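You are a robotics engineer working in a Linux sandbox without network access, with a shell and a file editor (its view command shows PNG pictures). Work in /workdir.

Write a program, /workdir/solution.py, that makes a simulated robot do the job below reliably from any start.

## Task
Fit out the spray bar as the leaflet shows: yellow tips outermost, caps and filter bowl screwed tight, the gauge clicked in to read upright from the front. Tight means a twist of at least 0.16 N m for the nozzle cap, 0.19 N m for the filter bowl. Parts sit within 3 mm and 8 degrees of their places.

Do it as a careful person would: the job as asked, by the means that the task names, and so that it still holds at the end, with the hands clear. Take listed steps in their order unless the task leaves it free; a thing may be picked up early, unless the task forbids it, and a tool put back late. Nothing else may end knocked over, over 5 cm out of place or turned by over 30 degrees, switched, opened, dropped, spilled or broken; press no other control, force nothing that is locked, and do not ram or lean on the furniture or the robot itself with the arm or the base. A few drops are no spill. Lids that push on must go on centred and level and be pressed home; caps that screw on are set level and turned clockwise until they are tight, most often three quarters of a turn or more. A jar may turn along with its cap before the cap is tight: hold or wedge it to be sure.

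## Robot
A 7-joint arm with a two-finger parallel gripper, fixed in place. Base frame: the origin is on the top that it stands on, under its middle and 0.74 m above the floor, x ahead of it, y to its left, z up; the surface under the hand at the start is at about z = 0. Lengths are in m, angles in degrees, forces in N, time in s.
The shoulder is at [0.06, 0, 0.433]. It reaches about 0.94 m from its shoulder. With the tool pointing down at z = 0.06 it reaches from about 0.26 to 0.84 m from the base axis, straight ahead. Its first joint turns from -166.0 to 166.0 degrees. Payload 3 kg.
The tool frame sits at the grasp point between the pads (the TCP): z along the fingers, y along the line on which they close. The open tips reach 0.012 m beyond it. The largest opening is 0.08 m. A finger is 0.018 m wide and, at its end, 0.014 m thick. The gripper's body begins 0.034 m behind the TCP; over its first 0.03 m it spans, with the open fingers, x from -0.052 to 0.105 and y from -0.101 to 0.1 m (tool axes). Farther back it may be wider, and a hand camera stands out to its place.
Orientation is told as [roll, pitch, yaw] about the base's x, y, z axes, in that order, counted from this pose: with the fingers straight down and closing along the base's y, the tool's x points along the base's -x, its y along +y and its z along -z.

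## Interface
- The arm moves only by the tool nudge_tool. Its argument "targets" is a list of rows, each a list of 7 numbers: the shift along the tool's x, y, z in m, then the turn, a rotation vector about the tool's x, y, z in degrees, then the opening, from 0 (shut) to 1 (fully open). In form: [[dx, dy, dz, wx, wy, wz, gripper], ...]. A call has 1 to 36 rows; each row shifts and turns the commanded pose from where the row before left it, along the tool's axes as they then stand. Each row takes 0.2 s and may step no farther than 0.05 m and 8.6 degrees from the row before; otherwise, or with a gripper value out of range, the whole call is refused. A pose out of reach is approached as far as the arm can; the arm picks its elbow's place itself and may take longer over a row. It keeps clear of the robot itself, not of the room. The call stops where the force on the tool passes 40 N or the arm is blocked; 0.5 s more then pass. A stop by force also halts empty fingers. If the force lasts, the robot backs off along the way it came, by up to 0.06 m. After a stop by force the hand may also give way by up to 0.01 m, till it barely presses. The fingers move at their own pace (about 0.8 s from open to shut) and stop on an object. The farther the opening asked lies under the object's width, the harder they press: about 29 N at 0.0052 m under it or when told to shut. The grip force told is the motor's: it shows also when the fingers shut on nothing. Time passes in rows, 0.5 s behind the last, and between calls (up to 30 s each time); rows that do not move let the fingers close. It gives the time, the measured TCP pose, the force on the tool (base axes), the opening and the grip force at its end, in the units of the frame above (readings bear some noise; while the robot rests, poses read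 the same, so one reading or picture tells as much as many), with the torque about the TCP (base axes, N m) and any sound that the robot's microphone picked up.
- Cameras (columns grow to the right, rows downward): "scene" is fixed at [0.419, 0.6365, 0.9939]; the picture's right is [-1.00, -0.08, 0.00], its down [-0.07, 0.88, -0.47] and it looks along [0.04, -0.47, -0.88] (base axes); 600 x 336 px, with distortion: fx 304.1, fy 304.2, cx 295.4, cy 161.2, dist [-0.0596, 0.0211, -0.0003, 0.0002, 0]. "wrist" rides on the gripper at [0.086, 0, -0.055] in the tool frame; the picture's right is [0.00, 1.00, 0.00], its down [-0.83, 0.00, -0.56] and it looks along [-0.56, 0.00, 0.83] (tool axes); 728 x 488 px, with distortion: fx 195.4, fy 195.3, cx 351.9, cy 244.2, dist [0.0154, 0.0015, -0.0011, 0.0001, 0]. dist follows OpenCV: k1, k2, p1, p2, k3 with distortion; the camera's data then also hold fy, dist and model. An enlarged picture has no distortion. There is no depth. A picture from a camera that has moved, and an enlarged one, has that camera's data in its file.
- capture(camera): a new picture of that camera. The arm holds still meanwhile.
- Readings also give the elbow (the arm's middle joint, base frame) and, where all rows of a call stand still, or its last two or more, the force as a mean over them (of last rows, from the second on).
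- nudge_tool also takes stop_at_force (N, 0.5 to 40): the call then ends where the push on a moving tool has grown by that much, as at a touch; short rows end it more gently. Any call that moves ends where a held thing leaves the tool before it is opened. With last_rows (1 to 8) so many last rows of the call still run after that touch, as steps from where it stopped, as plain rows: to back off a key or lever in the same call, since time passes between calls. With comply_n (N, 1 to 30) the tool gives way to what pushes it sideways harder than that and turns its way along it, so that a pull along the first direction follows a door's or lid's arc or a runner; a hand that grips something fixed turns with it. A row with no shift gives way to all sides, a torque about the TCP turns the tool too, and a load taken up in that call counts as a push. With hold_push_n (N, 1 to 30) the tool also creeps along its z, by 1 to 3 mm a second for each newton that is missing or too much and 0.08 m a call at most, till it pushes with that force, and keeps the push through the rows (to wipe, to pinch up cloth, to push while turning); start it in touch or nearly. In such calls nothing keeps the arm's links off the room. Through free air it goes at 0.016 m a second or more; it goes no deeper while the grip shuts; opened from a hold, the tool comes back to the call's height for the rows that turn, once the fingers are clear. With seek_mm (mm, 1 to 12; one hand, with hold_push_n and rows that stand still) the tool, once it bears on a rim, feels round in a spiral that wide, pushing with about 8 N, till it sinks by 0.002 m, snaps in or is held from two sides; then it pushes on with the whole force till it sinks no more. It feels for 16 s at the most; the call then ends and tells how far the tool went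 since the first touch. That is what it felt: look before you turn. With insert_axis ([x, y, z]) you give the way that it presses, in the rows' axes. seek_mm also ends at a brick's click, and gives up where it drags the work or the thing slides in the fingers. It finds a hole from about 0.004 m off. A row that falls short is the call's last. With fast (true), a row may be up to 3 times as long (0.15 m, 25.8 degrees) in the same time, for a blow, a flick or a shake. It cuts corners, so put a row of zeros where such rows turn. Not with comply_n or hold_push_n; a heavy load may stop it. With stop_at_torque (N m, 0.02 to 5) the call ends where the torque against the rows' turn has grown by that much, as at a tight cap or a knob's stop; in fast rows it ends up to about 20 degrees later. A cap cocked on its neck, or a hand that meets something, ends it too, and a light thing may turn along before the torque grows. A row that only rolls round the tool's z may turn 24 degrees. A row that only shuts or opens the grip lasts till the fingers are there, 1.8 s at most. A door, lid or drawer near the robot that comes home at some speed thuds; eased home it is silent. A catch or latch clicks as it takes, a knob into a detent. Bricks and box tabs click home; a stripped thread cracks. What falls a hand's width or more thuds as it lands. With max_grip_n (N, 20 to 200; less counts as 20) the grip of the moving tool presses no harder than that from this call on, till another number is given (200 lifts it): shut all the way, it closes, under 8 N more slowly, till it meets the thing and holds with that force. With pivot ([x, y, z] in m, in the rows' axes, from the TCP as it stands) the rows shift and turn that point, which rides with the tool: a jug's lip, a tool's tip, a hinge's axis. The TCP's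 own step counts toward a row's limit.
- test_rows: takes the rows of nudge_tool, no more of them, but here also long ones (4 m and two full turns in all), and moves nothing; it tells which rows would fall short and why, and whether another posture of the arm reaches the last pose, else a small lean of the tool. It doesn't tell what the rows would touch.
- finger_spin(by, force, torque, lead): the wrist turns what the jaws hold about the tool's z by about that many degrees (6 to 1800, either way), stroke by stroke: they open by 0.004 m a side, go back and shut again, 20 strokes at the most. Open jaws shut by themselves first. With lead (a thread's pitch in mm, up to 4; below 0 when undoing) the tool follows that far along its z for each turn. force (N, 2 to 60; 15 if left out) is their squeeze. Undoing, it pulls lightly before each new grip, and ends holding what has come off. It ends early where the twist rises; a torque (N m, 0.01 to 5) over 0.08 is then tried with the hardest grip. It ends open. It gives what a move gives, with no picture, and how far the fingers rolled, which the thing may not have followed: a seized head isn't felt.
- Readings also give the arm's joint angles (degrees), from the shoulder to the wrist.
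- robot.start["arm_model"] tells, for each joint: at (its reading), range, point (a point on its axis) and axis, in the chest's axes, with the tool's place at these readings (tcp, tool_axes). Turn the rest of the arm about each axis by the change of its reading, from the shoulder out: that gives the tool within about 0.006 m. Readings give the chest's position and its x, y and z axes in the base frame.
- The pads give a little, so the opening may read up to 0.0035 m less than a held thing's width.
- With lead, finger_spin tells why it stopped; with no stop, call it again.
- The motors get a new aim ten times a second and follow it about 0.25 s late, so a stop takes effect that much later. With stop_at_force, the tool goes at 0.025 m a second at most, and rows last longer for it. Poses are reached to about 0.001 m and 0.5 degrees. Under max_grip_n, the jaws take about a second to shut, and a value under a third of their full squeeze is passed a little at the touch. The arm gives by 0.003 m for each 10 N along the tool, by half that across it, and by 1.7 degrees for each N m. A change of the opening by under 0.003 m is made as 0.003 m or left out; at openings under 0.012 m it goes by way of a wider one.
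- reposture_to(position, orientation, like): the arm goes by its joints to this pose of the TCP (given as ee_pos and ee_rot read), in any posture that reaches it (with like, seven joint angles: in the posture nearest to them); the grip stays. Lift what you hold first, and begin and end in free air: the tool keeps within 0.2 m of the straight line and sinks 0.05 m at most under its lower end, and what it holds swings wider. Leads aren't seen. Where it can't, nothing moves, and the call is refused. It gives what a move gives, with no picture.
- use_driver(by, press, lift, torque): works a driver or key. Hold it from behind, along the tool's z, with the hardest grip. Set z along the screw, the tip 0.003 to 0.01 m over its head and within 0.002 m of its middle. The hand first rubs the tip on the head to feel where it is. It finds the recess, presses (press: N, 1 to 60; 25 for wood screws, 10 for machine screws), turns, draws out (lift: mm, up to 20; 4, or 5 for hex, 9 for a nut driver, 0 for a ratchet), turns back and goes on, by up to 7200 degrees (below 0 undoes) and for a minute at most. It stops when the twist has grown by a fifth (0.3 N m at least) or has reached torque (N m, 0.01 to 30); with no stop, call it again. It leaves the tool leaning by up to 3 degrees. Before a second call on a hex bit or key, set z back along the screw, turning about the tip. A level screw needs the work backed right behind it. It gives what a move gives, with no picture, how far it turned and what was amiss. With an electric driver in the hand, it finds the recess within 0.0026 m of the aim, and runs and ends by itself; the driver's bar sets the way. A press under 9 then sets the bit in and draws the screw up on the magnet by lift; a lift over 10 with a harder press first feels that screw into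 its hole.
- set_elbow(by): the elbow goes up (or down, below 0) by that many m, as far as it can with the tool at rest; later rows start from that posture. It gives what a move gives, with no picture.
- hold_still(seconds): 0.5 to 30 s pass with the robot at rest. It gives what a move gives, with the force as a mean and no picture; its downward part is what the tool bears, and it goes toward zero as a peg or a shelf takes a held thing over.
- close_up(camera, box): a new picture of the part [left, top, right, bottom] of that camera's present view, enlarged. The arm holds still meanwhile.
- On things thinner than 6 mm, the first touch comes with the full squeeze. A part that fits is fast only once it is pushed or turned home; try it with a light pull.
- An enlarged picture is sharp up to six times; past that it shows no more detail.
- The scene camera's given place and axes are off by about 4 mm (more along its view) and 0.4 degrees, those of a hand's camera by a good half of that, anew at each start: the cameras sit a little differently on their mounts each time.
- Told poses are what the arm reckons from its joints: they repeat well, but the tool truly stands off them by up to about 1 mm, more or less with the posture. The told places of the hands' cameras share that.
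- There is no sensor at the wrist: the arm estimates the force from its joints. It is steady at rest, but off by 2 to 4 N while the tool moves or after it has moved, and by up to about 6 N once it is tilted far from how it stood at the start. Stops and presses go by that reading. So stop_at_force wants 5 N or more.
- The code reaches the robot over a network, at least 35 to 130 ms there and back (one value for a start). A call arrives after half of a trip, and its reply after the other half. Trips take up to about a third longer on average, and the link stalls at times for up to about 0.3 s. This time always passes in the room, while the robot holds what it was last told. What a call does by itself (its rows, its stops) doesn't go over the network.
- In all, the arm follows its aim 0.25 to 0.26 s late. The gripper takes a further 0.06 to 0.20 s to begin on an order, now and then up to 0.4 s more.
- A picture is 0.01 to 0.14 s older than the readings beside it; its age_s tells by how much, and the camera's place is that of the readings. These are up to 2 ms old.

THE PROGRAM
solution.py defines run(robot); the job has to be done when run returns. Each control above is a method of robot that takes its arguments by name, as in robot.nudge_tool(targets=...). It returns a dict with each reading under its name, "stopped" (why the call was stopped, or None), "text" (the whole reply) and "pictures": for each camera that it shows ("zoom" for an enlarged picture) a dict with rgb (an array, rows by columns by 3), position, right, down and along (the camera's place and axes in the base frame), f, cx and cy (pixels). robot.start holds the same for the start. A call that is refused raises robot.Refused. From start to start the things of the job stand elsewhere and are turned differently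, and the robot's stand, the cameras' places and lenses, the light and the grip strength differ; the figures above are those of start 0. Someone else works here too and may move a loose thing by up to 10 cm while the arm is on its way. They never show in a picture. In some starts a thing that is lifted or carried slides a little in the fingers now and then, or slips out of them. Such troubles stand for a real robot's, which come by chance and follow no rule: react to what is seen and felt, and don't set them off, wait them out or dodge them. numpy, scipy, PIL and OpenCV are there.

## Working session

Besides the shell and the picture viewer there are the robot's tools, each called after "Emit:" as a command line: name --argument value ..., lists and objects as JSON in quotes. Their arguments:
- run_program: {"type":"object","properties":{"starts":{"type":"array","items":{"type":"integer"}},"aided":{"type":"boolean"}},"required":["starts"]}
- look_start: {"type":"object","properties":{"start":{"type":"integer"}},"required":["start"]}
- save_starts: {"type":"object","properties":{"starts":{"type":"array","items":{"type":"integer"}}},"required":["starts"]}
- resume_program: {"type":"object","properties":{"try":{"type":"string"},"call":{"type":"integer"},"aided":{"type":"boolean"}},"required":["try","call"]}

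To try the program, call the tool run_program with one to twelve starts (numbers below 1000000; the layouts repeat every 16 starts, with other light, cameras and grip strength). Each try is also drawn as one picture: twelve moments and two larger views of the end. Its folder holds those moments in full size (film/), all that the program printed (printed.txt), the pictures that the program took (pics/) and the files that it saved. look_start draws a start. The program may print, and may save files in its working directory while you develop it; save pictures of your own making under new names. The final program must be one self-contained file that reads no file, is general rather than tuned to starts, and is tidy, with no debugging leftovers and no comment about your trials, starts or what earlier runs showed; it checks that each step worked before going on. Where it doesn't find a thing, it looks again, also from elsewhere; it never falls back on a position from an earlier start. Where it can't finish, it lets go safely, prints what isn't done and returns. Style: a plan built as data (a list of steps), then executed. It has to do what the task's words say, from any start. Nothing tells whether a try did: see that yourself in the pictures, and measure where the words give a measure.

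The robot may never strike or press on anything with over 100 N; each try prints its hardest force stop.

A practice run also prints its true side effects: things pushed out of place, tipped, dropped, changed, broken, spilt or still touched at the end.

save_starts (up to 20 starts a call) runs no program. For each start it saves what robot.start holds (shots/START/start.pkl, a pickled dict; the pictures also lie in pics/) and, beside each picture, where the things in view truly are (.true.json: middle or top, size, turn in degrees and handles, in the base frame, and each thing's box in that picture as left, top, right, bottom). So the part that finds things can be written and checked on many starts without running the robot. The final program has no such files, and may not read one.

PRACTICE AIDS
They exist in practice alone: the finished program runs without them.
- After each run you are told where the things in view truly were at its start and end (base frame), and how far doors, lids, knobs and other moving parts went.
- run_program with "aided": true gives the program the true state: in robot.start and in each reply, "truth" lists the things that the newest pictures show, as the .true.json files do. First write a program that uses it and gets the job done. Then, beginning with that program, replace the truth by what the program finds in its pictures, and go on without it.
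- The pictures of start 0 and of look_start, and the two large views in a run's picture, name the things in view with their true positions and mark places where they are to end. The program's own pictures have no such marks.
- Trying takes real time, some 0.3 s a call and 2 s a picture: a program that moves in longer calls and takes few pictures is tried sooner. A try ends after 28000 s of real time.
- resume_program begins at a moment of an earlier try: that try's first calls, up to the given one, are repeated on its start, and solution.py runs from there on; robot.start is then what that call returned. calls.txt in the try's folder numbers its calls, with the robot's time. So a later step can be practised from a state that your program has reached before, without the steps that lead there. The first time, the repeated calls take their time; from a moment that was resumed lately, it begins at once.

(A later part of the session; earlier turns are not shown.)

```bash
cd /workdir && cat src/f_work.py
```

```text
# ---------------------------------------------------------------- the work

PLAN = [
    (STRAINER, 'port 1'), (SEAL, 'port 1'), (YELLOW_TIP, 'port 1'), (CAP, 'port 1'),
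    (STRAINER, 'port 2'), (STRAINER, 'port 3'), (STRAINER, 'port 4'),
    (SEAL, 'port 2'), (SEAL, 'port 3'), (SEAL, 'port 4'),
    (BLUE_TIP, 'port 2'), (BLUE_TIP, 'port 3'), (YELLOW_TIP, 'port 4'),
    (CAP, 'port 2'), (CAP, 'port 3'), (CAP, 'port 4'),
    (ELEMENT, 'neck'), (BOWL, 'neck'), (GAUGE, 'coupler'),
]
ARM_GIVE = 0.0003     # m for each N along the tool
FINGER_TIPS = 0.012   # m beyond the TCP
THREAD_LEAD = 3       # mm for each turn
NEEDLE_AT_REST = 220  # its bearing in the bar's frame when the dial reads upright from the front


@dataclass
class Load:
    """The part in the hand, with its pose in the tool frame."""
    kind: Kind
    held: Pose
    askew: bool = False
    needle: np.ndarray = None
    tries: int = 0

    @property
    def points(self):
        return Thing(self.kind, self.held).solid.skin(0.01)


class Fitter:
    def __init__(self, robot):
        self.arm = Arm(robot)
        self.bench = self.planner = self.load = None
        self.failed = []

    # ---- moving and looking

    def travel(self, goal, posture):
        route = self.planner.route(posture, self.load.points if self.load else None)
        for frame, via in zip([*self.arm.model.frames(route)[:-1], goal], route):
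            self.arm.swing(frame, via)
            self.check_grip()

    @contextmanager
    def visit(self, way):
        """Goes to the top of a way, and back there afterwards from wherever on it the hand is."""
        self.travel(way.goal.shifted(way.hover), way.posture)
        try:
            yield
        finally:
            self.withdraw(way)

    def withdraw(self, way):
        """Goes back up a way. A part that holds fast is let go."""
        arm = self.arm
        rise = way.goal.origin[2] + way.lift[2] - arm.aim.origin[2]
        if rise > 0:
            lifted = arm.aim.shifted(UP * rise)
            if self.load and arm.move(lifted, 0.005, stop_at_force=18):
                self.let_go()
            arm.reach(lifted, 0.008)
        share = (way.goal.origin[2] + way.hover[2] - arm.aim.origin[2]) / (way.hover[2] - way.lift[2])
        if share > 0.05:
            arm.reach(arm.aim.shifted((way.hover - way.lift) * share), 0.02)

    def lookout(self, azimuth, reach, height):
        """A frame of the tool that looks down on the bench, with its posture (None if out of reach)."""
        model = self.arm.model
        frame = Frame(model.shoulder * (1, 1, 0) + level(azimuth) * reach + UP * height, tool_axes(azimuth, -15))
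        origins, axes = frame.origin[None], frame.axes[None]
        postures, reached = model.inverse(origins, axes, model.seeds(origins, axes)[:, 0])
        return frame, postures[0] if reached[0] else None

    def survey(self):
        """Calibrates the camera on the fingers, finds the fixed things, then the sockets and the parts."""
        arm = self.arm
        arm.set_opening(0.08)
        views, fingers = [], []
        for azimuths in ((-60, 0, 60), (30, -30, -90, 90)):
            for azimuth in azimuths:
                arm.swing(*self.lookout(azimuth, 0.36, 0.36))
                fingers.append(arm.picture(arm.tool.origin, 0.085))
                views.append(arm.look())
            try:
                arm.calibrate(fingers, views)
                self.bench = Bench(views)
                break
            except Trouble as trouble:
                last = trouble
        else:
            raise last
        self.planner = Planner(arm, self.bench)
        sightings = []
        for along in sorted((-0.15, 0.17, 0.5), key=lambda u: -bearing(self.bench.bar.outer([u, 0, 0]))):
            self.look_at(self.bench.bar.outer([along, 0, 0]))
            sightings += self.sight_sockets()
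        self.bench.align_bar(sightings)

    def sight_sockets(self):
        """The places of the nearby sockets."""
        whole, sightings = View(self.arm.lens, self.arm.tool @ self.arm.mount, self.arm.blockers(self.arm.tool)), []
        for name, (_, _, _, (shape, height)) in SOCKETS.items():
            pose = self.bench.socket(name, height)
            if whole.shows(pose.foot[None], 0.008)[0] and angle_between(whole.camera.origin - pose.foot, UP) < 36:
                view = self.arm.look(pose.foot, 0.05)
                pose, quality = shape.fit(shape.search(pose, view, 0.012)[0], view, (0.003, 0.003, 0.001))
                if quality > 0.7:
                    sightings.append((name, pose.foot))
        return sightings

    def look_at(self, point, height=0.3):
        """Goes to where the camera overlooks a point and notes the parts that it sees."""
        offset = (point - self.arm.model.shoulder) * (1, 1, 0)
        body, fingers = hand_points(0.08, 0.03)
        for back in (0., 0.08, 0.16, 0.24):
            frame, posture = self.lookout(bearing(offset), np.clip(np.linalg.norm(offset) - back, 0.36, 0.66 - back), height)
            if posture is not None and clearance(frame.outer(np.vstack([body, fingers])), self.bench.obstacles()).min() > 0.025:
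                self.travel(frame, posture)
                self.arm.set_opening(0.08)
                self.bench.notice(self.arm.look(), self.arm.look)
                return

    def search(self, kind):
        """Looks all over the bench, from near to far, until a part of that kind turns up."""
        top = self.bench.top
        points = top.frame.outer(patch(*(np.linspace(0.13 - half, half - 0.13, int(half / 0.11)) for half in top.high[:2])))
        for point in sorted(points, key=lambda point: np.linalg.norm(point - self.arm.tool.origin)):
            if any(thing.kind is kind for thing in self.bench.loose):
                return
            self.look_at(point, 0.24)
        if not any(thing.kind is kind for thing in self.bench.loose):
            raise Trouble(f'no {kind.name} was found')

    def look_closely(self, shape, pose, span):
        """An enlarged view of something that should lie within a span of that pose."""
        middle, size = pose.at(shape.height / 2), max(shape.height, 2 * shape.radius)
        view = self.arm.look(middle, size + 0.02 + 2 * span)
        view.blockers += self.bench.screens(view.camera.origin, middle, 0.7 * size + span, pose)
        return view

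    def measure(self, shape, pose, span, *doubts):
        return shape.locate(pose, self.look_closely(shape, pose, span), span, *doubts)

    def cost_of(self, way):
        """A way's cost, raised for each time that the like of it has failed."""
        return way.cost + 3 * sum(np.linalg.norm(frame.origin - way.goal.origin) < 0.015
                                  and angle_between(frame.axes[:, 0], way.goal.axes[:, 0]) < 25 for frame in self.failed)

    # ---- the part in the hand

    def is_holding(self):
        kind = self.load.kind
        return not self.arm.lost_hold and self.arm.gap > kind.width - (0.0011 if kind.squeeze else 0.004)

    def check_grip(self):
        if self.load and not self.is_holding():
            raise Trouble(f'the {self.load.kind.name} slipped out of the fingers')

    def measure_load(self):
        """Finds out how the part sits in the fingers now."""
        if not self.load:
            raise Trouble('the part did not come with the hand')
        load, shape = self.load, self.load.kind.held
        if load.askew:
            return self.check_grip()
        view = self.arm.look(load.held.outer(self.arm.tool).at(shape.height / 2), max(shape.height, 2 * shape.radius) + 0.035)
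        self.check_grip()
        pose = shape.follow(load.held.outer(view.tool), view, load.kind.play)
        if shape.likeness(pose, view) < 0.35:
            raise Trouble(f'the {load.kind.name} was not seen in the fingers')
        load.held = between_pads(pose.inner(view.tool))
        if load.kind is GAUGE and (load.needle is None or shape.legibility(pose, view) > 0.6):
            load.needle = shape.needle(pose, view) @ view.tool.axes

    # ---- taking a part

    def choose(self, kind, socket):
        """The best part of a kind and the way to take it."""
        seat = self.bench.socket(socket, kind.seat)
        turns = lattice(HEADINGS, [0] if kind.torque else LEANS)
        onward = np.full(len(turns), np.inf)
        for way in self.planner.placings(kind, socket, [grasp_frame(kind, seat, tool_axes(*angles)) for angles in turns]):
            onward[way.index] = way.cost
        things = sorted((thing for thing in self.bench.loose if thing.kind is kind),
                        key=lambda thing: np.linalg.norm(thing.pose.foot - seat.foot))
        best = np.inf, None, None
        for thing in things:
            for way in self.planner.grasps(thing):
                lean = upright_lean(thing.pose.inner(way.goal))
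                fitting = np.abs(turns[:, 1] - lean) < (2 if kind.torque else 5.5)
                if kind is GAUGE:
                    fitting &= np.abs((turns[:, 0] - way.heading + 180) % 360 - 180) < 6
                direct = onward[fitting].min(initial=np.inf) + (lean / 30) ** 2
                by_bench = 5 + (max(lean - 22 - kind.slack, -50 - kind.slack - lean, 0) / 6) + (lean / 60) ** 2
                best = min(best, (self.cost_of(way) + min(direct, by_bench), thing, way), key=lambda option: option[0])
            if best[0] < 1.5:
                break
        if best[1]:
            return best[1:]
        for thing in things:
            ways = self.planner.pinches(thing)
            if ways:
                return thing, min(ways, key=self.cost_of)
        for thing in things:
            for blocker in self.blockers(thing):
                ways = self.planner.grasps(blocker) or self.planner.pinches(blocker)
                if ways:
                    return blocker, min(ways, key=self.cost_of)
        self.look_at(things[0].pose.foot, 0.2)
        raise Trouble(f'the hand has no way to the {kind.name}')

    def blockers(self, thing):
        """The loose parts nearby without which the hand would have a way to a part."""
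        loose = self.bench.loose
        gaps = {other: np.linalg.norm(other.pose.foot - thing.pose.foot) for other in loose if other is not thing}
        for other in sorted((other for other in gaps if gaps[other] < 0.14), key=gaps.get):
            loose.remove(other)
            freed = self.planner.grasps(thing) or self.planner.pinches(thing)
            loose.append(other)
            if freed:
                yield other

    def take(self, thing, way):
        arm, kind = self.arm, thing.kind
        arm.set_opening(opening_for(kind, way.askew))
        self.failed.append(way.goal)
        with self.visit(way):
            self.bench.notice(arm.look(), arm.look, thing)
            goal = self.aim_at(thing, way.goal, way.askew, 0.008)
            if self.planner.clearances(*(np.array([value]) for value in (goal.origin, goal.axes, way.lift, way.hover)),
                                       arm.opening, self.bench.obstacles(thing.pose))[0] < 0.0003:
                self.failed.pop()
                raise Trouble(f'the way to the {kind.name} is not free')
            arm.reach(goal.shifted(way.hover))
            if arm.move(goal.shifted(way.lift), 0.01, stop_at_force=10) or arm.move(goal, 0.004, stop_at_force=10):
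                raise Trouble(f'the hand met something on its way to the {kind.name}')
            if np.linalg.norm(goal.origin - arm.tool.origin) > 0.004:
                raise Trouble(f'the arm fell short of the {kind.name}')
            goal = self.aim_at(thing, goal, way.askew, 0.003)
            if np.linalg.norm(goal.origin - arm.tool.origin) > 0.0012 and not way.askew:
                arm.move(goal, 0.004, stop_at_force=10)
            self.close_on(thing, way.askew)
        self.failed.pop()
        self.measure_load()

    def aim_at(self, thing, goal, askew, span):
        """Looks at a part again, unless it is hidden from here, and corrects the frame to grip it in."""
        kind, shape, before = thing.kind, thing.shape, thing.pose
        view = self.look_closely(shape, before, span)
        if view.shows(thing.solid.skin(0.005)).mean() < 0.4:
            return goal
        thing.pose, likeness = shape.locate(before, view, span, (0, 0, 0) if abs(before.axis[2]) > 0.999 else (2, 2, 4))
        if likeness < 0.5:
            self.bench.loose.remove(thing)
            raise Trouble(f'the {kind.name} is no longer where it was')
        if askew:
            sight, shift = unit(before.foot - view.camera.origin), thing.pose.at(kind.grip) - before.at(kind.grip)
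            shift = (shift - sight * (shift @ sight)) * (1, 1, 0)
            thing.pose = Pose(before.foot + shift, before.axis)
            return goal.shifted(shift)
        swivel = (bearing(thing.pose.axis) - bearing(goal.axes[:, 1])) % 180 - 90 if before.is_lying else 0
        return grasp_frame(kind, thing.pose, turn(UP * swivel) @ goal.axes)

    def close_on(self, thing, askew):
        arm, kind = self.arm, thing.kind
        held = thing.pose.inner(arm.tool)
        arm.set_opening(kind.squeeze)
        arm.lost_hold = False
        self.bench.loose.remove(thing)
        self.load = Load(kind, held if askew else between_pads(held), askew)
        if not self.is_holding() or (arm.gap > 2 * kind.shape.radius + 0.002 and not askew):
            self.let_go()
            raise Trouble(f'the fingers missed the {kind.name}')

    # ---- putting it down on the bench

    def set_down(self):
        """Stands the part on a free spot, or lays it there if the hand cannot lean that far.
        A part that is held askew goes down as it came up."""
        arm, load, kind = self.arm, self.load, self.load.kind
        lean = upright_lean(load.held)
        leans = [lean - np.sign(lean) * tilt for tilt in (0, kind.slack / 2, kind.slack, 90, 80, 100, 110)]
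        for axes in [arm.tool.axes] if load.askew else [tool_axes(0, lean) for lean in leans if -62 < lean < 40]:
            for spot in self.planner.free_spots(kind, arm.tool.origin):
                goals = [self.resting_frame(turn(UP * heading) @ axes, spot) for heading in HEADINGS]
                ways = self.planner.ways(goals, 0.006, 0.072, opening_for(kind, load.askew), self.bench.obstacles(), load.points)
                if ways and ways[0].cost < 4:
                    return self.lower(ways[0], spot)
        raise Trouble(f'there is no room to put the {kind.name} down')

    def resting_frame(self, axes, spot):
        """The tool's frame with which the part in it just touches the bench at a spot."""
        shape, pose = self.load.kind.shape, self.load.held.outer(Frame(np.zeros(3), axes))
        lowest_pad = (axes @ PAD_MIDDLE)[2] - pad_reach(axes[2])
        return Frame(spot - np.r_[pose.at(shape.height / 2)[:2], min(shape.lowest_point(pose), lowest_pad - 0.001)], axes)

    def lower(self, way, spot):
        arm, bench, kind = self.arm, self.bench, self.load.kind
        with self.visit(way):
            self.measure_load()
            goal = self.resting_frame(way.goal.axes, spot)
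            if not arm.move(goal.shifted(way.lift), 0.01, stop_at_force=10):
                arm.move(goal.shifted(UP * -0.001), 0.002, stop_at_force=6)
            pose = self.load.held.outer(arm.tool)
            self.let_go()
        bench.loose.append(Thing(kind, max(bench.resting_poses(kind, pose.at(kind.mark)), key=lambda rest: rest.axis @ pose.axis)))
        bench.notice(arm.look(), arm.look)

    def let_go(self):
        self.arm.set_opening(opening_for(self.load.kind, self.load.askew))
        self.load = None

    # ---- putting it on the bar

    def way_to_socket(self, socket):
        """The way to the socket for the part as it is held, or None."""
        load, kind = self.load, self.load.kind
        if load.askew or load.tries > 2 or (kind.torque and abs(upright_lean(load.held)) > 3):
            return None
        seat = self.bench.socket(socket, kind.seat)
        goals = [self.seating_frame(heading, seat) for heading in (HEADINGS[:1] if kind is GAUGE else HEADINGS)]
        ways = self.planner.placings(kind, socket, goals, load.points, self.peek(goals[0], socket)) \
            or self.planner.placings(kind, socket, goals, load.points)
        return min(ways, key=self.cost_of, default=None)

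    def peek(self, goal, socket):
        """How far the part has to hover beyond its socket for the camera to see what it goes onto."""
        kind, (shape, height) = self.load.kind, self.load.kind.guide
        shown = shape.z[1:][shape.coloured]
        guide = Cylinder(self.bench.socket(socket, height + shown.min()), shape.radius, np.ptp(shown)).skin(1)
        for peek in np.arange(0, 0.05, 0.005):
            hover = goal.shifted(UP * (kind.entry - kind.seat + 0.016) + np.cross(goal.axes[:, 1], UP) * peek)
            rays = np.linspace(self.arm.mount.origin, hover.inner(guide), 40).reshape(-1, 3)
            if Thing(kind, self.load.held).solid.distance(rays).min() > 0:
                break
        return peek

    def seating_frame(self, heading, seat):
        """The tool's frame with which the part in it has the pose of the seat."""
        load = self.load
        axes = upright_axes(load.held, heading)
        if load.kind is GAUGE:
            axes = turn(UP * (bearing(self.bench.bar.axes[:, 0]) + NEEDLE_AT_REST - bearing(axes @ load.needle))) @ axes
        return Frame(seat.foot - axes @ load.held.foot, axes)

    def find_seat(self, kind, socket):
        """Where the part's foot belongs, by a look at what it goes onto."""
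        shape, height = kind.guide
        expected = self.bench.socket(socket, height)
        pose, likeness = self.measure(shape, expected, 0.003, (0, 0, 0), 0.0005)
        if likeness < 0.5 or np.linalg.norm(pose.foot - expected.foot) > 0.004:
            pose = expected
        return Pose(np.r_[pose.foot[:2], kind.seat], UP)

    def put(self, socket, way):
        arm, kind = self.arm, self.load.kind
        self.load.tries += 1
        self.failed.append(way.goal)
        with self.visit(way):
            self.measure_load()
            seat = self.find_seat(kind, socket)
            goal = self.seating_frame(way.heading, seat)
            if angle_between(goal.axes[:, 2], way.goal.axes[:, 2]) > (3 if kind.torque else 6):
                raise Trouble(f'the {kind.name} has turned in the fingers')
            arm.reach(goal.shifted(way.lift), 0.008)
            self.check_grip()
            arm.heard = ''
            arm.move(goal.shifted(UP * (kind.catch - kind.seat)), 0.003, stop_at_force=kind.push)
            if self.push_down(goal, kind.push) > kind.catch - kind.seat:
                raise Trouble(f'the {kind.name} does not go into place')
            if kind.torque:
                self.screw(goal)
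            self.let_go()
        self.check_seat(kind, socket, seat)

    def push_down(self, goal, force):
        """Goes down to a frame, or until something has borne the force twice at one height. Gives the height left."""
        arm = self.arm
        for _ in range(4):
            before = arm.tool.origin[2]
            deepest = Frame(np.r_[arm.aim.origin[:2], goal.origin[2] - 0.001 - ARM_GIVE * force], goal.axes)
            if not arm.move(deepest, 0.0012, stop_at_force=force) or before - arm.tool.origin[2] < 0.0005:
                break
        return arm.tool.origin[2] - goal.origin[2]

    def screw(self, goal):
        """Turns a part until the twist is reached twice over, the second time without its turning on.
        One that binds too early is undone."""
        arm, kind = self.arm, self.load.kind
        for _ in range(6):
            stopped = arm.call('finger_spin', by=1440, force=15, torque=kind.torque, lead=THREAD_LEAD)
            height = arm.tool.origin[2] - goal.origin[2]
            if 'twist' in str(stopped) and arm.reply['fingers rolled'] < 10:
                if height < 0.0045:
                    return
                break
            if height < -0.008:
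                break
        arm.call('finger_spin', by=-1800, force=25, torque=2 * kind.torque, lead=-THREAD_LEAD)
        arm.set_opening(kind.squeeze)
        raise Trouble(f'the {kind.name} does not come tight')

    def check_seat(self, kind, socket, seat):
        """Looks at a part that was put on, and presses it home if in doubt. One that isn't in its place counts as loose."""
        pose, likeness = self.measure(kind.fitted, seat, 0.003, (3, 3, 0))
        off = pose.foot - seat.foot
        placed = likeness > (0.45 if kind.torque else 0.8) and angle_between(pose.axis, UP) < 8 \
            and np.hypot(*off[:2]) < 0.005 and abs(off[2]) < 0.0045
        if not kind.torque and (not placed or (kind is GAUGE and 'snap' not in self.arm.heard)):
            placed = abs(self.press_home(kind, seat)) < 0.0025
        if not placed:
            self.bench.loose += [Thing(kind, pose, socket)] * (likeness > 0.45)
            raise Trouble(f'the {kind.name} is not in its place')
        self.bench.fitted.append(Thing(kind, self.bench.socket(socket, kind.seat), socket))

    def press_home(self, kind, seat):
        """Presses a part down with the fingertips. Gives how far above its place they find it."""
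        goals = [Frame(seat.at(kind.shape.height + FINGER_TIPS), tool_axes(heading)) for heading in HEADINGS]
        ways = self.planner.ways(goals, 0.016, 0.03, kind.stride, self.bench.obstacles(seat))
        if not ways:
            raise Trouble(f'the hand has no way to press the {kind.name} home')
        with self.visit(ways[0]):
            self.arm.set_opening(kind.stride)
            return self.push_down(ways[0].goal.shifted(UP * -0.002), kind.push + 5) - 0.002

    # ---- one step of the plan

    def fit(self, kind, socket):
        trouble = Trouble(f'the {kind.name} could not be gripped the right way')
        self.failed = []
        for _ in range(16):
            try:
                if not self.load:
                    self.search(kind)
                    self.take(*self.choose(kind, socket))
                way = self.load.kind is kind and self.way_to_socket(socket)
                if way:
                    return self.put(socket, way)
                self.set_down()
            except Trouble as latest:
                trouble = latest
                self.recover()
        raise trouble

    def recover(self):
        """Lets things come to rest and, with an empty hand, looks at what lies under it."""
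        self.arm.call('hold_still', seconds=2.)
        if self.load and not self.is_holding():
            self.load = None
        if not self.load:
            self.look_at(self.arm.tool.origin, 0.22)

    def retire(self):
        """Puts down whatever the hand still holds and takes the hand up, clear of the bench."""
        with suppress(Trouble):
            if self.load and self.is_holding():
                self.set_down()
            self.load = None
            if self.planner:
                self.travel(*self.lookout(bearing(self.arm.tool.origin), 0.36, 0.36))


def run(robot):
    fitter, done = Fitter(robot), 0
    try:
        fitter.survey()
        for kind, socket in PLAN:
            fitter.fit(kind, socket)
            done += 1
    except Trouble as trouble:
        print(f'Stopped because {trouble}. Not done:', ', '.join(f'{kind.name} on {socket}' for kind, socket in PLAN[done:]))
    fitter.retire()
```

```bash
cd /workdir && cat build.sh dev_common.py dev_wrap.py x_gauge.py off.py tr.sh sh.sh ed.py; cat vw.py; ls; ls runs | tail -30
```

```text
#!/bin/sh
# build.sh            -> dev build (logs);  build.sh extra.py -> dev build with an extra file;  build.sh final -> clean build
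cd /workdir
if [ "$1" = final ]; then cat src/*.py > solution.py; else cat src/*.py dev_common.py dev_wrap.py "$@" > solution.py; fi
python -m py_compile solution.py

import pickle as _pickle, time as _time
class Tap:
    """dev only: logs every call and keeps the pictures"""
    def __init__(s, robot):
        s._r = robot; s.start = robot.start; s.Refused = robot.Refused; s.n = 0; s.f = open('log.txt', 'w', buffering=1)
    def note(s, *a): print('  #', *a, file=s.f)
    def __getattr__(s, name):
        def call(**kw):
            short = {k: (f'{len(v)} rows sum {np.round(np.sum(v, 0)[:6] * [1e3, 1e3, 1e3, 1, 1, 1], 1).tolist()} g {v[-1][6] * 80:.1f}' if k == 'targets' else np.round(v, 3).tolist() if isinstance(v, (list, float)) else v) for k, v in kw.items()}
            try: r = getattr(s._r, name)(**kw)
            except s.Refused as e:
                print('REFUSED', name, short, e, file=s.f); raise
            s.n += 1
            if name in ('capture', 'close_up'): print(s.n, name, file=s.f); s.truth = r.get('truth') or []
            elif name == 'test_rows': print(s.n, name, r['text'], file=s.f)
            elif name != 'hold_still' or kw['seconds'] > .5:
                extra = [l for l in r['text'].split('\n') if l.split(':')[0] not in r or l.startswith('stopped')]
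                print(s.n, name, short, '->', r['time'], r['ee_pos'], r['ee_rot'], 'F', r['ft_force'], 'T', r['torque'], 'gap', r['finger_gap'], r['gripper_force'], r['stopped'] or '', extra or '',
                      {k: v for k, v in r.items() if k not in ('stopped', 'text', 'time', 'ee_pos', 'ee_rot', 'ft_force', 'torque', 'finger_gap', 'gripper_force', 'joint angles', 'elbow', 'chest position', 'chest axes', 'pictures', 'truth') and not k.startswith('joints allow')} or '',
                      r['joint angles'] if name == 'reposture_to' else '', file=s.f)
            return r
        return call


# ======== dev only
_R = lambda x, n=1: np.round(np.asarray(x, float), n).tolist()
def _fmt(x):
    if isinstance(x, Pose): return f"P{_R(x.foot * 1e3)}" + ('' if x.axis[2] > .99999 else f"ax{_R(x.axis, 3)}")
    if isinstance(x, Way): return f"Way({'ASKEW ' * x.askew}at {_R(x.goal.origin * 1e3)} h{x.heading % 360:.0f} l{np.degrees(np.arctan2(-x.goal.axes[2, 0], -x.goal.axes[2, 2])):.0f} hov{_R(x.hover * 1e3, 0)} c{x.cost:.2f} q{_R(x.posture, 0)})"
    if isinstance(x, Frame): return f"F{_R(x.origin * 1e3)} h{(bearing(x.axes[:, 1]) - 90) % 360:.1f}"
    if isinstance(x, Thing): return x.kind.name + _fmt(x.pose)
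    if isinstance(x, Kind): return x.name
    if isinstance(x, Shape): return 'S' + x.channel
    if isinstance(x, (tuple, list)): return '(' + ' '.join(map(_fmt, x)) + ')'
    if isinstance(x, np.ndarray): return str(_R(x, 3))
    if isinstance(x, (float, np.floating)): return f'{x:.3g}'
    if isinstance(x, View): return 'view'
    if callable(x): return 'fn'
    return str(x)
_T = {}
def _true(c):
    L = _T['tap'].truth
    L = L.get('things', []) if isinstance(L, dict) else L
    L = [t for t in L if 'centre' in t]
    if not L: return ''
    t = min(L, key=lambda t: np.linalg.norm(t['centre'] - c))
    return f" TRUE {t['name'].split()[-1]} d{_R((t['centre'] - c) * 1e3)} tilt {t.get('tilt')} yaw {t.get('yaw')}" if np.linalg.norm(t['centre'] - c) < .03 else ' TRUE none'
def _wrap(cls, name, enter=False, after=None):
    f = getattr(cls, name)
    def g(self, *a, **k):
        if enter: _T['tap'].note('>', name, _fmt(a))
        t = _time.process_time()
        try: r = f(self, *a, **k)
        except Trouble as e:
            if not getattr(e, 'said', 0): _T['tap'].note('!! TROUBLE in', name, e); e.said = 1
            raise
        if after: _T['tap'].note(name, after(self, r, *a))
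        elif not enter: _T['tap'].note(name, _fmt(a), '->', _fmt(r), f'{_time.process_time() - t:.1f}s' if _time.process_time() - t > 1 else '')
        return r
    setattr(cls, name, g)
_look = Arm.look
def _look2(self, point=None, width=None):
    import sys
    keep = self.picture; got = []
    self.picture = lambda *a: got.append(keep(*a)) or got[0]
    try: v = _look(self, point, width)
    finally: del self.picture
    pic = dict(got[0]); pic['jpg'] = cv2.imencode('.jpg', pic.pop('rgb'), [cv2.IMWRITE_JPEG_QUALITY, 97, cv2.IMWRITE_JPEG_SAMPLING_FACTOR, cv2.IMWRITE_JPEG_SAMPLING_FACTOR_444])[1]
    _pickle.dump(dict(name=sys._getframe(1).f_code.co_name, pic=pic, camera=v.camera.__dict__, tool=v.tool.__dict__, gap=self.gap, point=point, call=_T['tap'].n, truth=_T['tap'].truth), _T['views']); _T['views'].flush()
    return v
Arm.look = _look2
_fit = Shape.fit
def _fit2(self, pose, view, *a, **k):
    r = _fit(self, pose, view, *a, **k)
    _pickle.dump(dict(fit=_T['tap'].n, shape=(self.channel, np.c_[self.r * 1e3, self.z * 1e3, np.r_[0, self.coloured]], self.contrast, self.flanks), start=pose.__dict__, pose=r[0].__dict__, q=r[1]), _T['views'])
    return r
Shape.fit = _fit2
for _n in ('fit', 'take', 'put', 'set_down', 'lower', 'look_at', 'screw', 'recover', 'press_home', 'retire', 'search'): _wrap(Fitter, _n, True)
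for _n in ('choose', 'way_to_socket', 'push_down', 'sight_sockets'): _wrap(Fitter, _n)
_wrap(Shape, 'locate', after=lambda sh, r, p, *a: _fmt(sh) + _fmt(p) + '->' + _fmt(r[:2]) + _true(r[0].at(sh.height / 2)))
def _likes(cls):
    f = cls.likeness
    def g(self, pose, view):
        r = _T['like'] = f(self, pose, view); _T['pose'] = pose; return r
    cls.likeness = g
_likes(Shape); _likes(Dial)
_wrap(Fitter, 'measure_load', after=lambda s, r: f"like {_T['like']:.2f} d{_R((_T['pose'].inner(s.arm.tool).foot - s.load.held.foot) * 1e3)} " + _fmt(s.load.held) + f' lean {upright_lean(s.load.held):.1f} tilt {angle_between(s.load.held.outer(s.arm.tool).axis, UP):.1f}' + _true(s.load.held.outer(s.arm.tool).at(s.load.kind.shape.height / 2)) + (f' needle {bearing(s.arm.tool.axes @ s.load.needle) - bearing(s.bench.bar.axes[:, 0]):.1f}' if s.load.needle is not None else ''))
_wrap(Bench, 'identify', after=lambda s, r, k, *a: k.name + _fmt(r))
_wrap(Bench, 'notice', after=lambda s, r, *a: ' '.join(str(sum(t.kind is k for t in s.loose)) for k in KINDS))
_wrap(Bench, 'align_bar', after=lambda s, r, S: _fmt(s.bar) + str([(n, _R(s.bar.inner(p) * 1e3 - (SOCKETS[n][0] * 1e3, 0, SOCKETS[n][3][1] * 1e3))) for n, p in S]))
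def _dump(s, r):
    b = s.bench
    _pickle.dump(dict(start={k: v for k, v in _T['tap'].start.items() if k != 'truth'}, tint=b.tint, bar=b.bar.__dict__, boxes=[(x.frame.__dict__, x.low, x.high) for x in (b.top, b.tray, *b.leaflet)],
                      loose=[(t.kind.name, t.pose.__dict__) for t in b.loose], stands=[(c.pose.__dict__, c.radius, c.height) for c in b.stands]), open('bench.pkl', 'wb'))
    return _fmt(b.loose) + ' mount ' + str(_R(s.arm.mount.origin * 1e3, 2))
_wrap(Fitter, 'survey', after=_dump)
_run = run
def run(robot):
    _T['tap'] = Tap(robot); _T['views'] = open('views.pkl', 'wb')
    try: _run(_T['tap'])
    finally: _T['views'].close()
PLAN[:] = [(YELLOW_TIP, 'none')]
def _run(robot):
    f = Fitter(robot); f.survey(); b = f.bench
    g = [t for t in b.loose if t.kind is GAUGE][0]
    tip = min((t for t in b.loose if t.kind is YELLOW_TIP), key=lambda t: t.pose.foot[0])
    b.loose = [t for t in b.loose if t.kind is not YELLOW_TIP or t is tip]
    f.take(*f.choose(YELLOW_TIP, 'port 4')); robot.note('took', f.load.kind.name)
    f.set_down(); f.arm.call('hold_still', seconds=5.); f.look_at(f.arm.tool.origin, .2)
    b.loose = [t for t in b.loose if t.kind is not YELLOW_TIP or t.pose.foot[0] < .2]
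    f.take(*f.choose(YELLOW_TIP, 'port 4')); robot.note('took', f.load.kind.name)
    f.set_down()
    f.fit(GAUGE, 'coupler')
    f.retire()
"""offline planner harness: fitter('runs/X') -> Fitter with the surveyed bench"""
from lib import *
class Stub:
    Refused=Exception
    def __init__(s,start): s.start=start
def fitter(run):
    d=pickle.load(open(run+'/bench.pkl','rb'))
    f=Fitter(Stub(d['start'])); b=Bench.__new__(Bench)
    b.tint=d['tint']; b.bar=Frame(**d['bar']); b.top,b.tray,*b.leaflet=[Box(Frame(**fr),lo,hi) for fr,lo,hi in d['boxes']]
    L=b.leaflet[1].frame; b.leaflet=[Box(L @ Frame(np.zeros(3), turn([-30, 0, 0])), (-0.215, -0.003, 0), (0.215, 0.008, 0.31)),Box(L, (-0.215, 0, 0), (0.215, 0.196, 0.003))]
    K={k.name:k for k in KINDS}
    b.loose=[Thing(K[n],Pose(**p)) for n,p in d['loose']]; b.fitted=[]; b.stands=[Cylinder(Pose(**p),r,h) for p,r,h in d['stands']]
    f.bench=b; f.planner=Planner(f.arm,b); return f
R=lambda x,n=0: np.round(np.asarray(x,float),n).tolist()
def fw(x): return f"h{x.heading%360:.0f} l{np.degrees(np.arctan2(-x.goal.axes[2,0],-x.goal.axes[2,2])):.0f} hov{R(x.hover*1e3)} c{x.cost:.2f} q{R(x.posture)}"
def near(f,x,y): return min(f.bench.loose,key=lambda t:np.linalg.norm(t.pose.foot[:2]-(x,y)))
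#!/bin/sh
# tr.sh runs/X... : troubles per run
for r in "$@"; do echo "== $r $(tail -1 $r/printed.txt | cut -c1-110)"; awk '/^[0-9]+ /{n=$1} /> fit /{step=$0; sub(/.*fit /,"",step)} /!! TROUBLE/{t=$0; sub(/.*TROUBLE in /,"",t); print "  " n, step, substr(t,1,90)} /> set_down/{print "  " n, step, "set_down"} /> press_home/{print "  " n, "press_home"} /left the tool/{print "  " n, "DROP in", $2} /REFUSED/{print "  " n, substr($0,1,150)}' $r/log.txt | awk '{k=$0; sub(/^ *[0-9]+/,"",k); if(k==p){c++} else {if(c>0)print "     x" c+1; c=0; print}; p=k} END{if(c>0)print "     x" c+1}'; done
#!/bin/sh
# sh.sh run [from-pattern] : notes and nudges, short
./lg.sh "$1" | grep -v identify | awk -v p="${2:-.}" '$0~p{f=1} f' | grep -v -E '^[0-9]+ R' | sed -e 's/stopped in row.*/STOP/' -e 's/ T \[[^]]*\]//' -e 's/{mean force[^]]*\]//' -e 's/0\.0 0\.0 0\.0\]/]/' | cut -c1-210
A,B,C,D,E,F=[f'/workdir/src/{x}.py' for x in 'a_geometry b_vision c_bench d_arm e_plan f_work'.split()]
W='/workdir/dev_wrap.py'
def sub(path, old, new):
    s=open(path).read(); assert s.count(old)==1, (path, old, s.count(old))
    open(path,'w').write(s.replace(old,new))
def between(path, a, b, new):
    """replaces from a up to (not including) b"""
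    s=open(path).read(); assert s.count(a)==1, (a, s.count(a)); i=s.index(a); j=s.index(b,i+1) if b else len(s)
    open(path,'w').write(s[:i]+new+s[j:])
"""viewer: vw.py rundir call [call ...] -> v/a.png ; list: vw.py rundir"""
import sys, pickle, numpy as np, cv2
from lib import *
def load(run):
    out=[]
    with open(run+'/views.pkl','rb') as f:
        while True:
            try: out.append(pickle.load(f))
            except EOFError: break
    return out
def mkview(d):
    pic=dict(d['pic']); pic['rgb']=cv2.imdecode(pic.pop('jpg'),cv2.IMREAD_COLOR)
    tool=Frame(**d['tool'])
    v=View(pic,Frame(**d['camera']),[Box(tool@b.frame,b.low,b.high) for b in finger_boxes(d['gap'])+HAND_BODY[:1]]); v.tool=tool; v.rgb=pic['rgb']; v.call=d['call']; v.name=d['name']; v.gap=d['gap']
    return v
def views_of(run):
    return {d['call']:d for d in load(run) if 'pic' in d}
def draw(v,pairs,img=None,scale=1):
    img=v.rgb.copy() if img is None else img
    for shape,pose,col in pairs:
        p=shape.contour(pose,v)[0]
        for x,y in v.project(p): cv2.circle(img,(int(round(x*16)),int(round(y*16))),14,col,-1,cv2.LINE_AA,4)
    return img
def sheet(imgs,cols=3,size=(546,366),out='v/a.png'):
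    imgs=[cv2.resize(i,size,interpolation=cv2.INTER_AREA) for i in imgs]
    cols=min(cols,len(imgs))
    while len(imgs)%cols: imgs.append(np.zeros_like(imgs[0]))
    cv2.imwrite(out,np.vstack([np.hstack(imgs[k:k+cols]) for k in range(0,len(imgs),cols)])[...,::-1])
if __name__=='__main__':
    D=load(sys.argv[1]); args=[a for a in sys.argv[2:] if not a.startswith('-')]
    if not args:
        print(' '.join(f"{d['call']}:{d['name'][:9]}" for d in D if 'pic' in d and d['name']!='find_new')); sys.exit()
    imgs=[]
    for c in map(int,args):
        d=min((d for d in D if 'pic' in d),key=lambda d:abs(d['call']-c)); v=mkview(d)
        fits=[f for f in D if f.get('fit')==d['call']]
        img=v.rgb.copy()
        if '-g' in sys.argv: img=(255*(img/255.)**.55).astype(np.uint8)
        if fits and '-n' not in sys.argv:
            f=max(fits,key=lambda f:f['q']); img=draw(v,[(Shape(*f['shape']),Pose(**f['pose']),(255,0,255))],img)
        cv2.putText(img,f"{d['call']} {d['name']}"+(f" q{max(f['q'] for f in fits):.2f}" if fits else ''),(5,22),0,.75,(255,255,255),2)
        imgs.append(img)
    sheet(imgs,*((2,(728,488)) if len(imgs)<=4 and '-s' not in sys.argv else (3,(485,325))))
__pycache__
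build.sh
cal0.npy
cal_0.npy
cal_16.npy
cal_32.npy
cal_48.npy
dev_common.py
dev_wrap.py
e1.py
e2.py
e3.py
e4.py
ed.py
ex1.py
ex2.py
ex3.py
ex4.py
ex5.py
ex6.py
ex7.py
exbase.py
exlib.py
fitshape.py
fs2.py
lg.sh
lib.py
m1.py
m2.py
m3.py
m4.py
m5.py
m6.py
meas.py
mk.sh
off.py
pics
runs
sh.sh
sheet.py
shots
solution.py
src
src_bak1
src_bak2
src_bak3
src_bak4
st.py
start0
t1.py
t10.py
t11.py
t12.py
t13.py
t14.py
t15.py
t16.py
t17.py
t18.py
t19.py
t2.py
t20.py
t21.py
t22.py
t23.py
t24.py
t25.py
t26.py
t27.py
t28.py
t29.py
t3.py
t30.py
t31.py
t4.py
t5.py
t6.py
t7.py
t8.py
t9.py
tools.py
tr.sh
v
vw.py
x_four.py
x_gauge.py
x_last.py
x_probe.py
x_survey.py
x_tip.py
023_start2
023_start3
023_start4
023_start5
024_start4
025_start4
027_start1
027_start2
028_start1
028_start2
029_start2
030_start2
030_start3
030_start4
030_start5
030_start6
030_start7
031_start2
032_start2
033_start2
034_start10
034_start11
034_start12
034_start13
034_start14
034_start15
034_start2
034_start4
034_start8
034_start9
```

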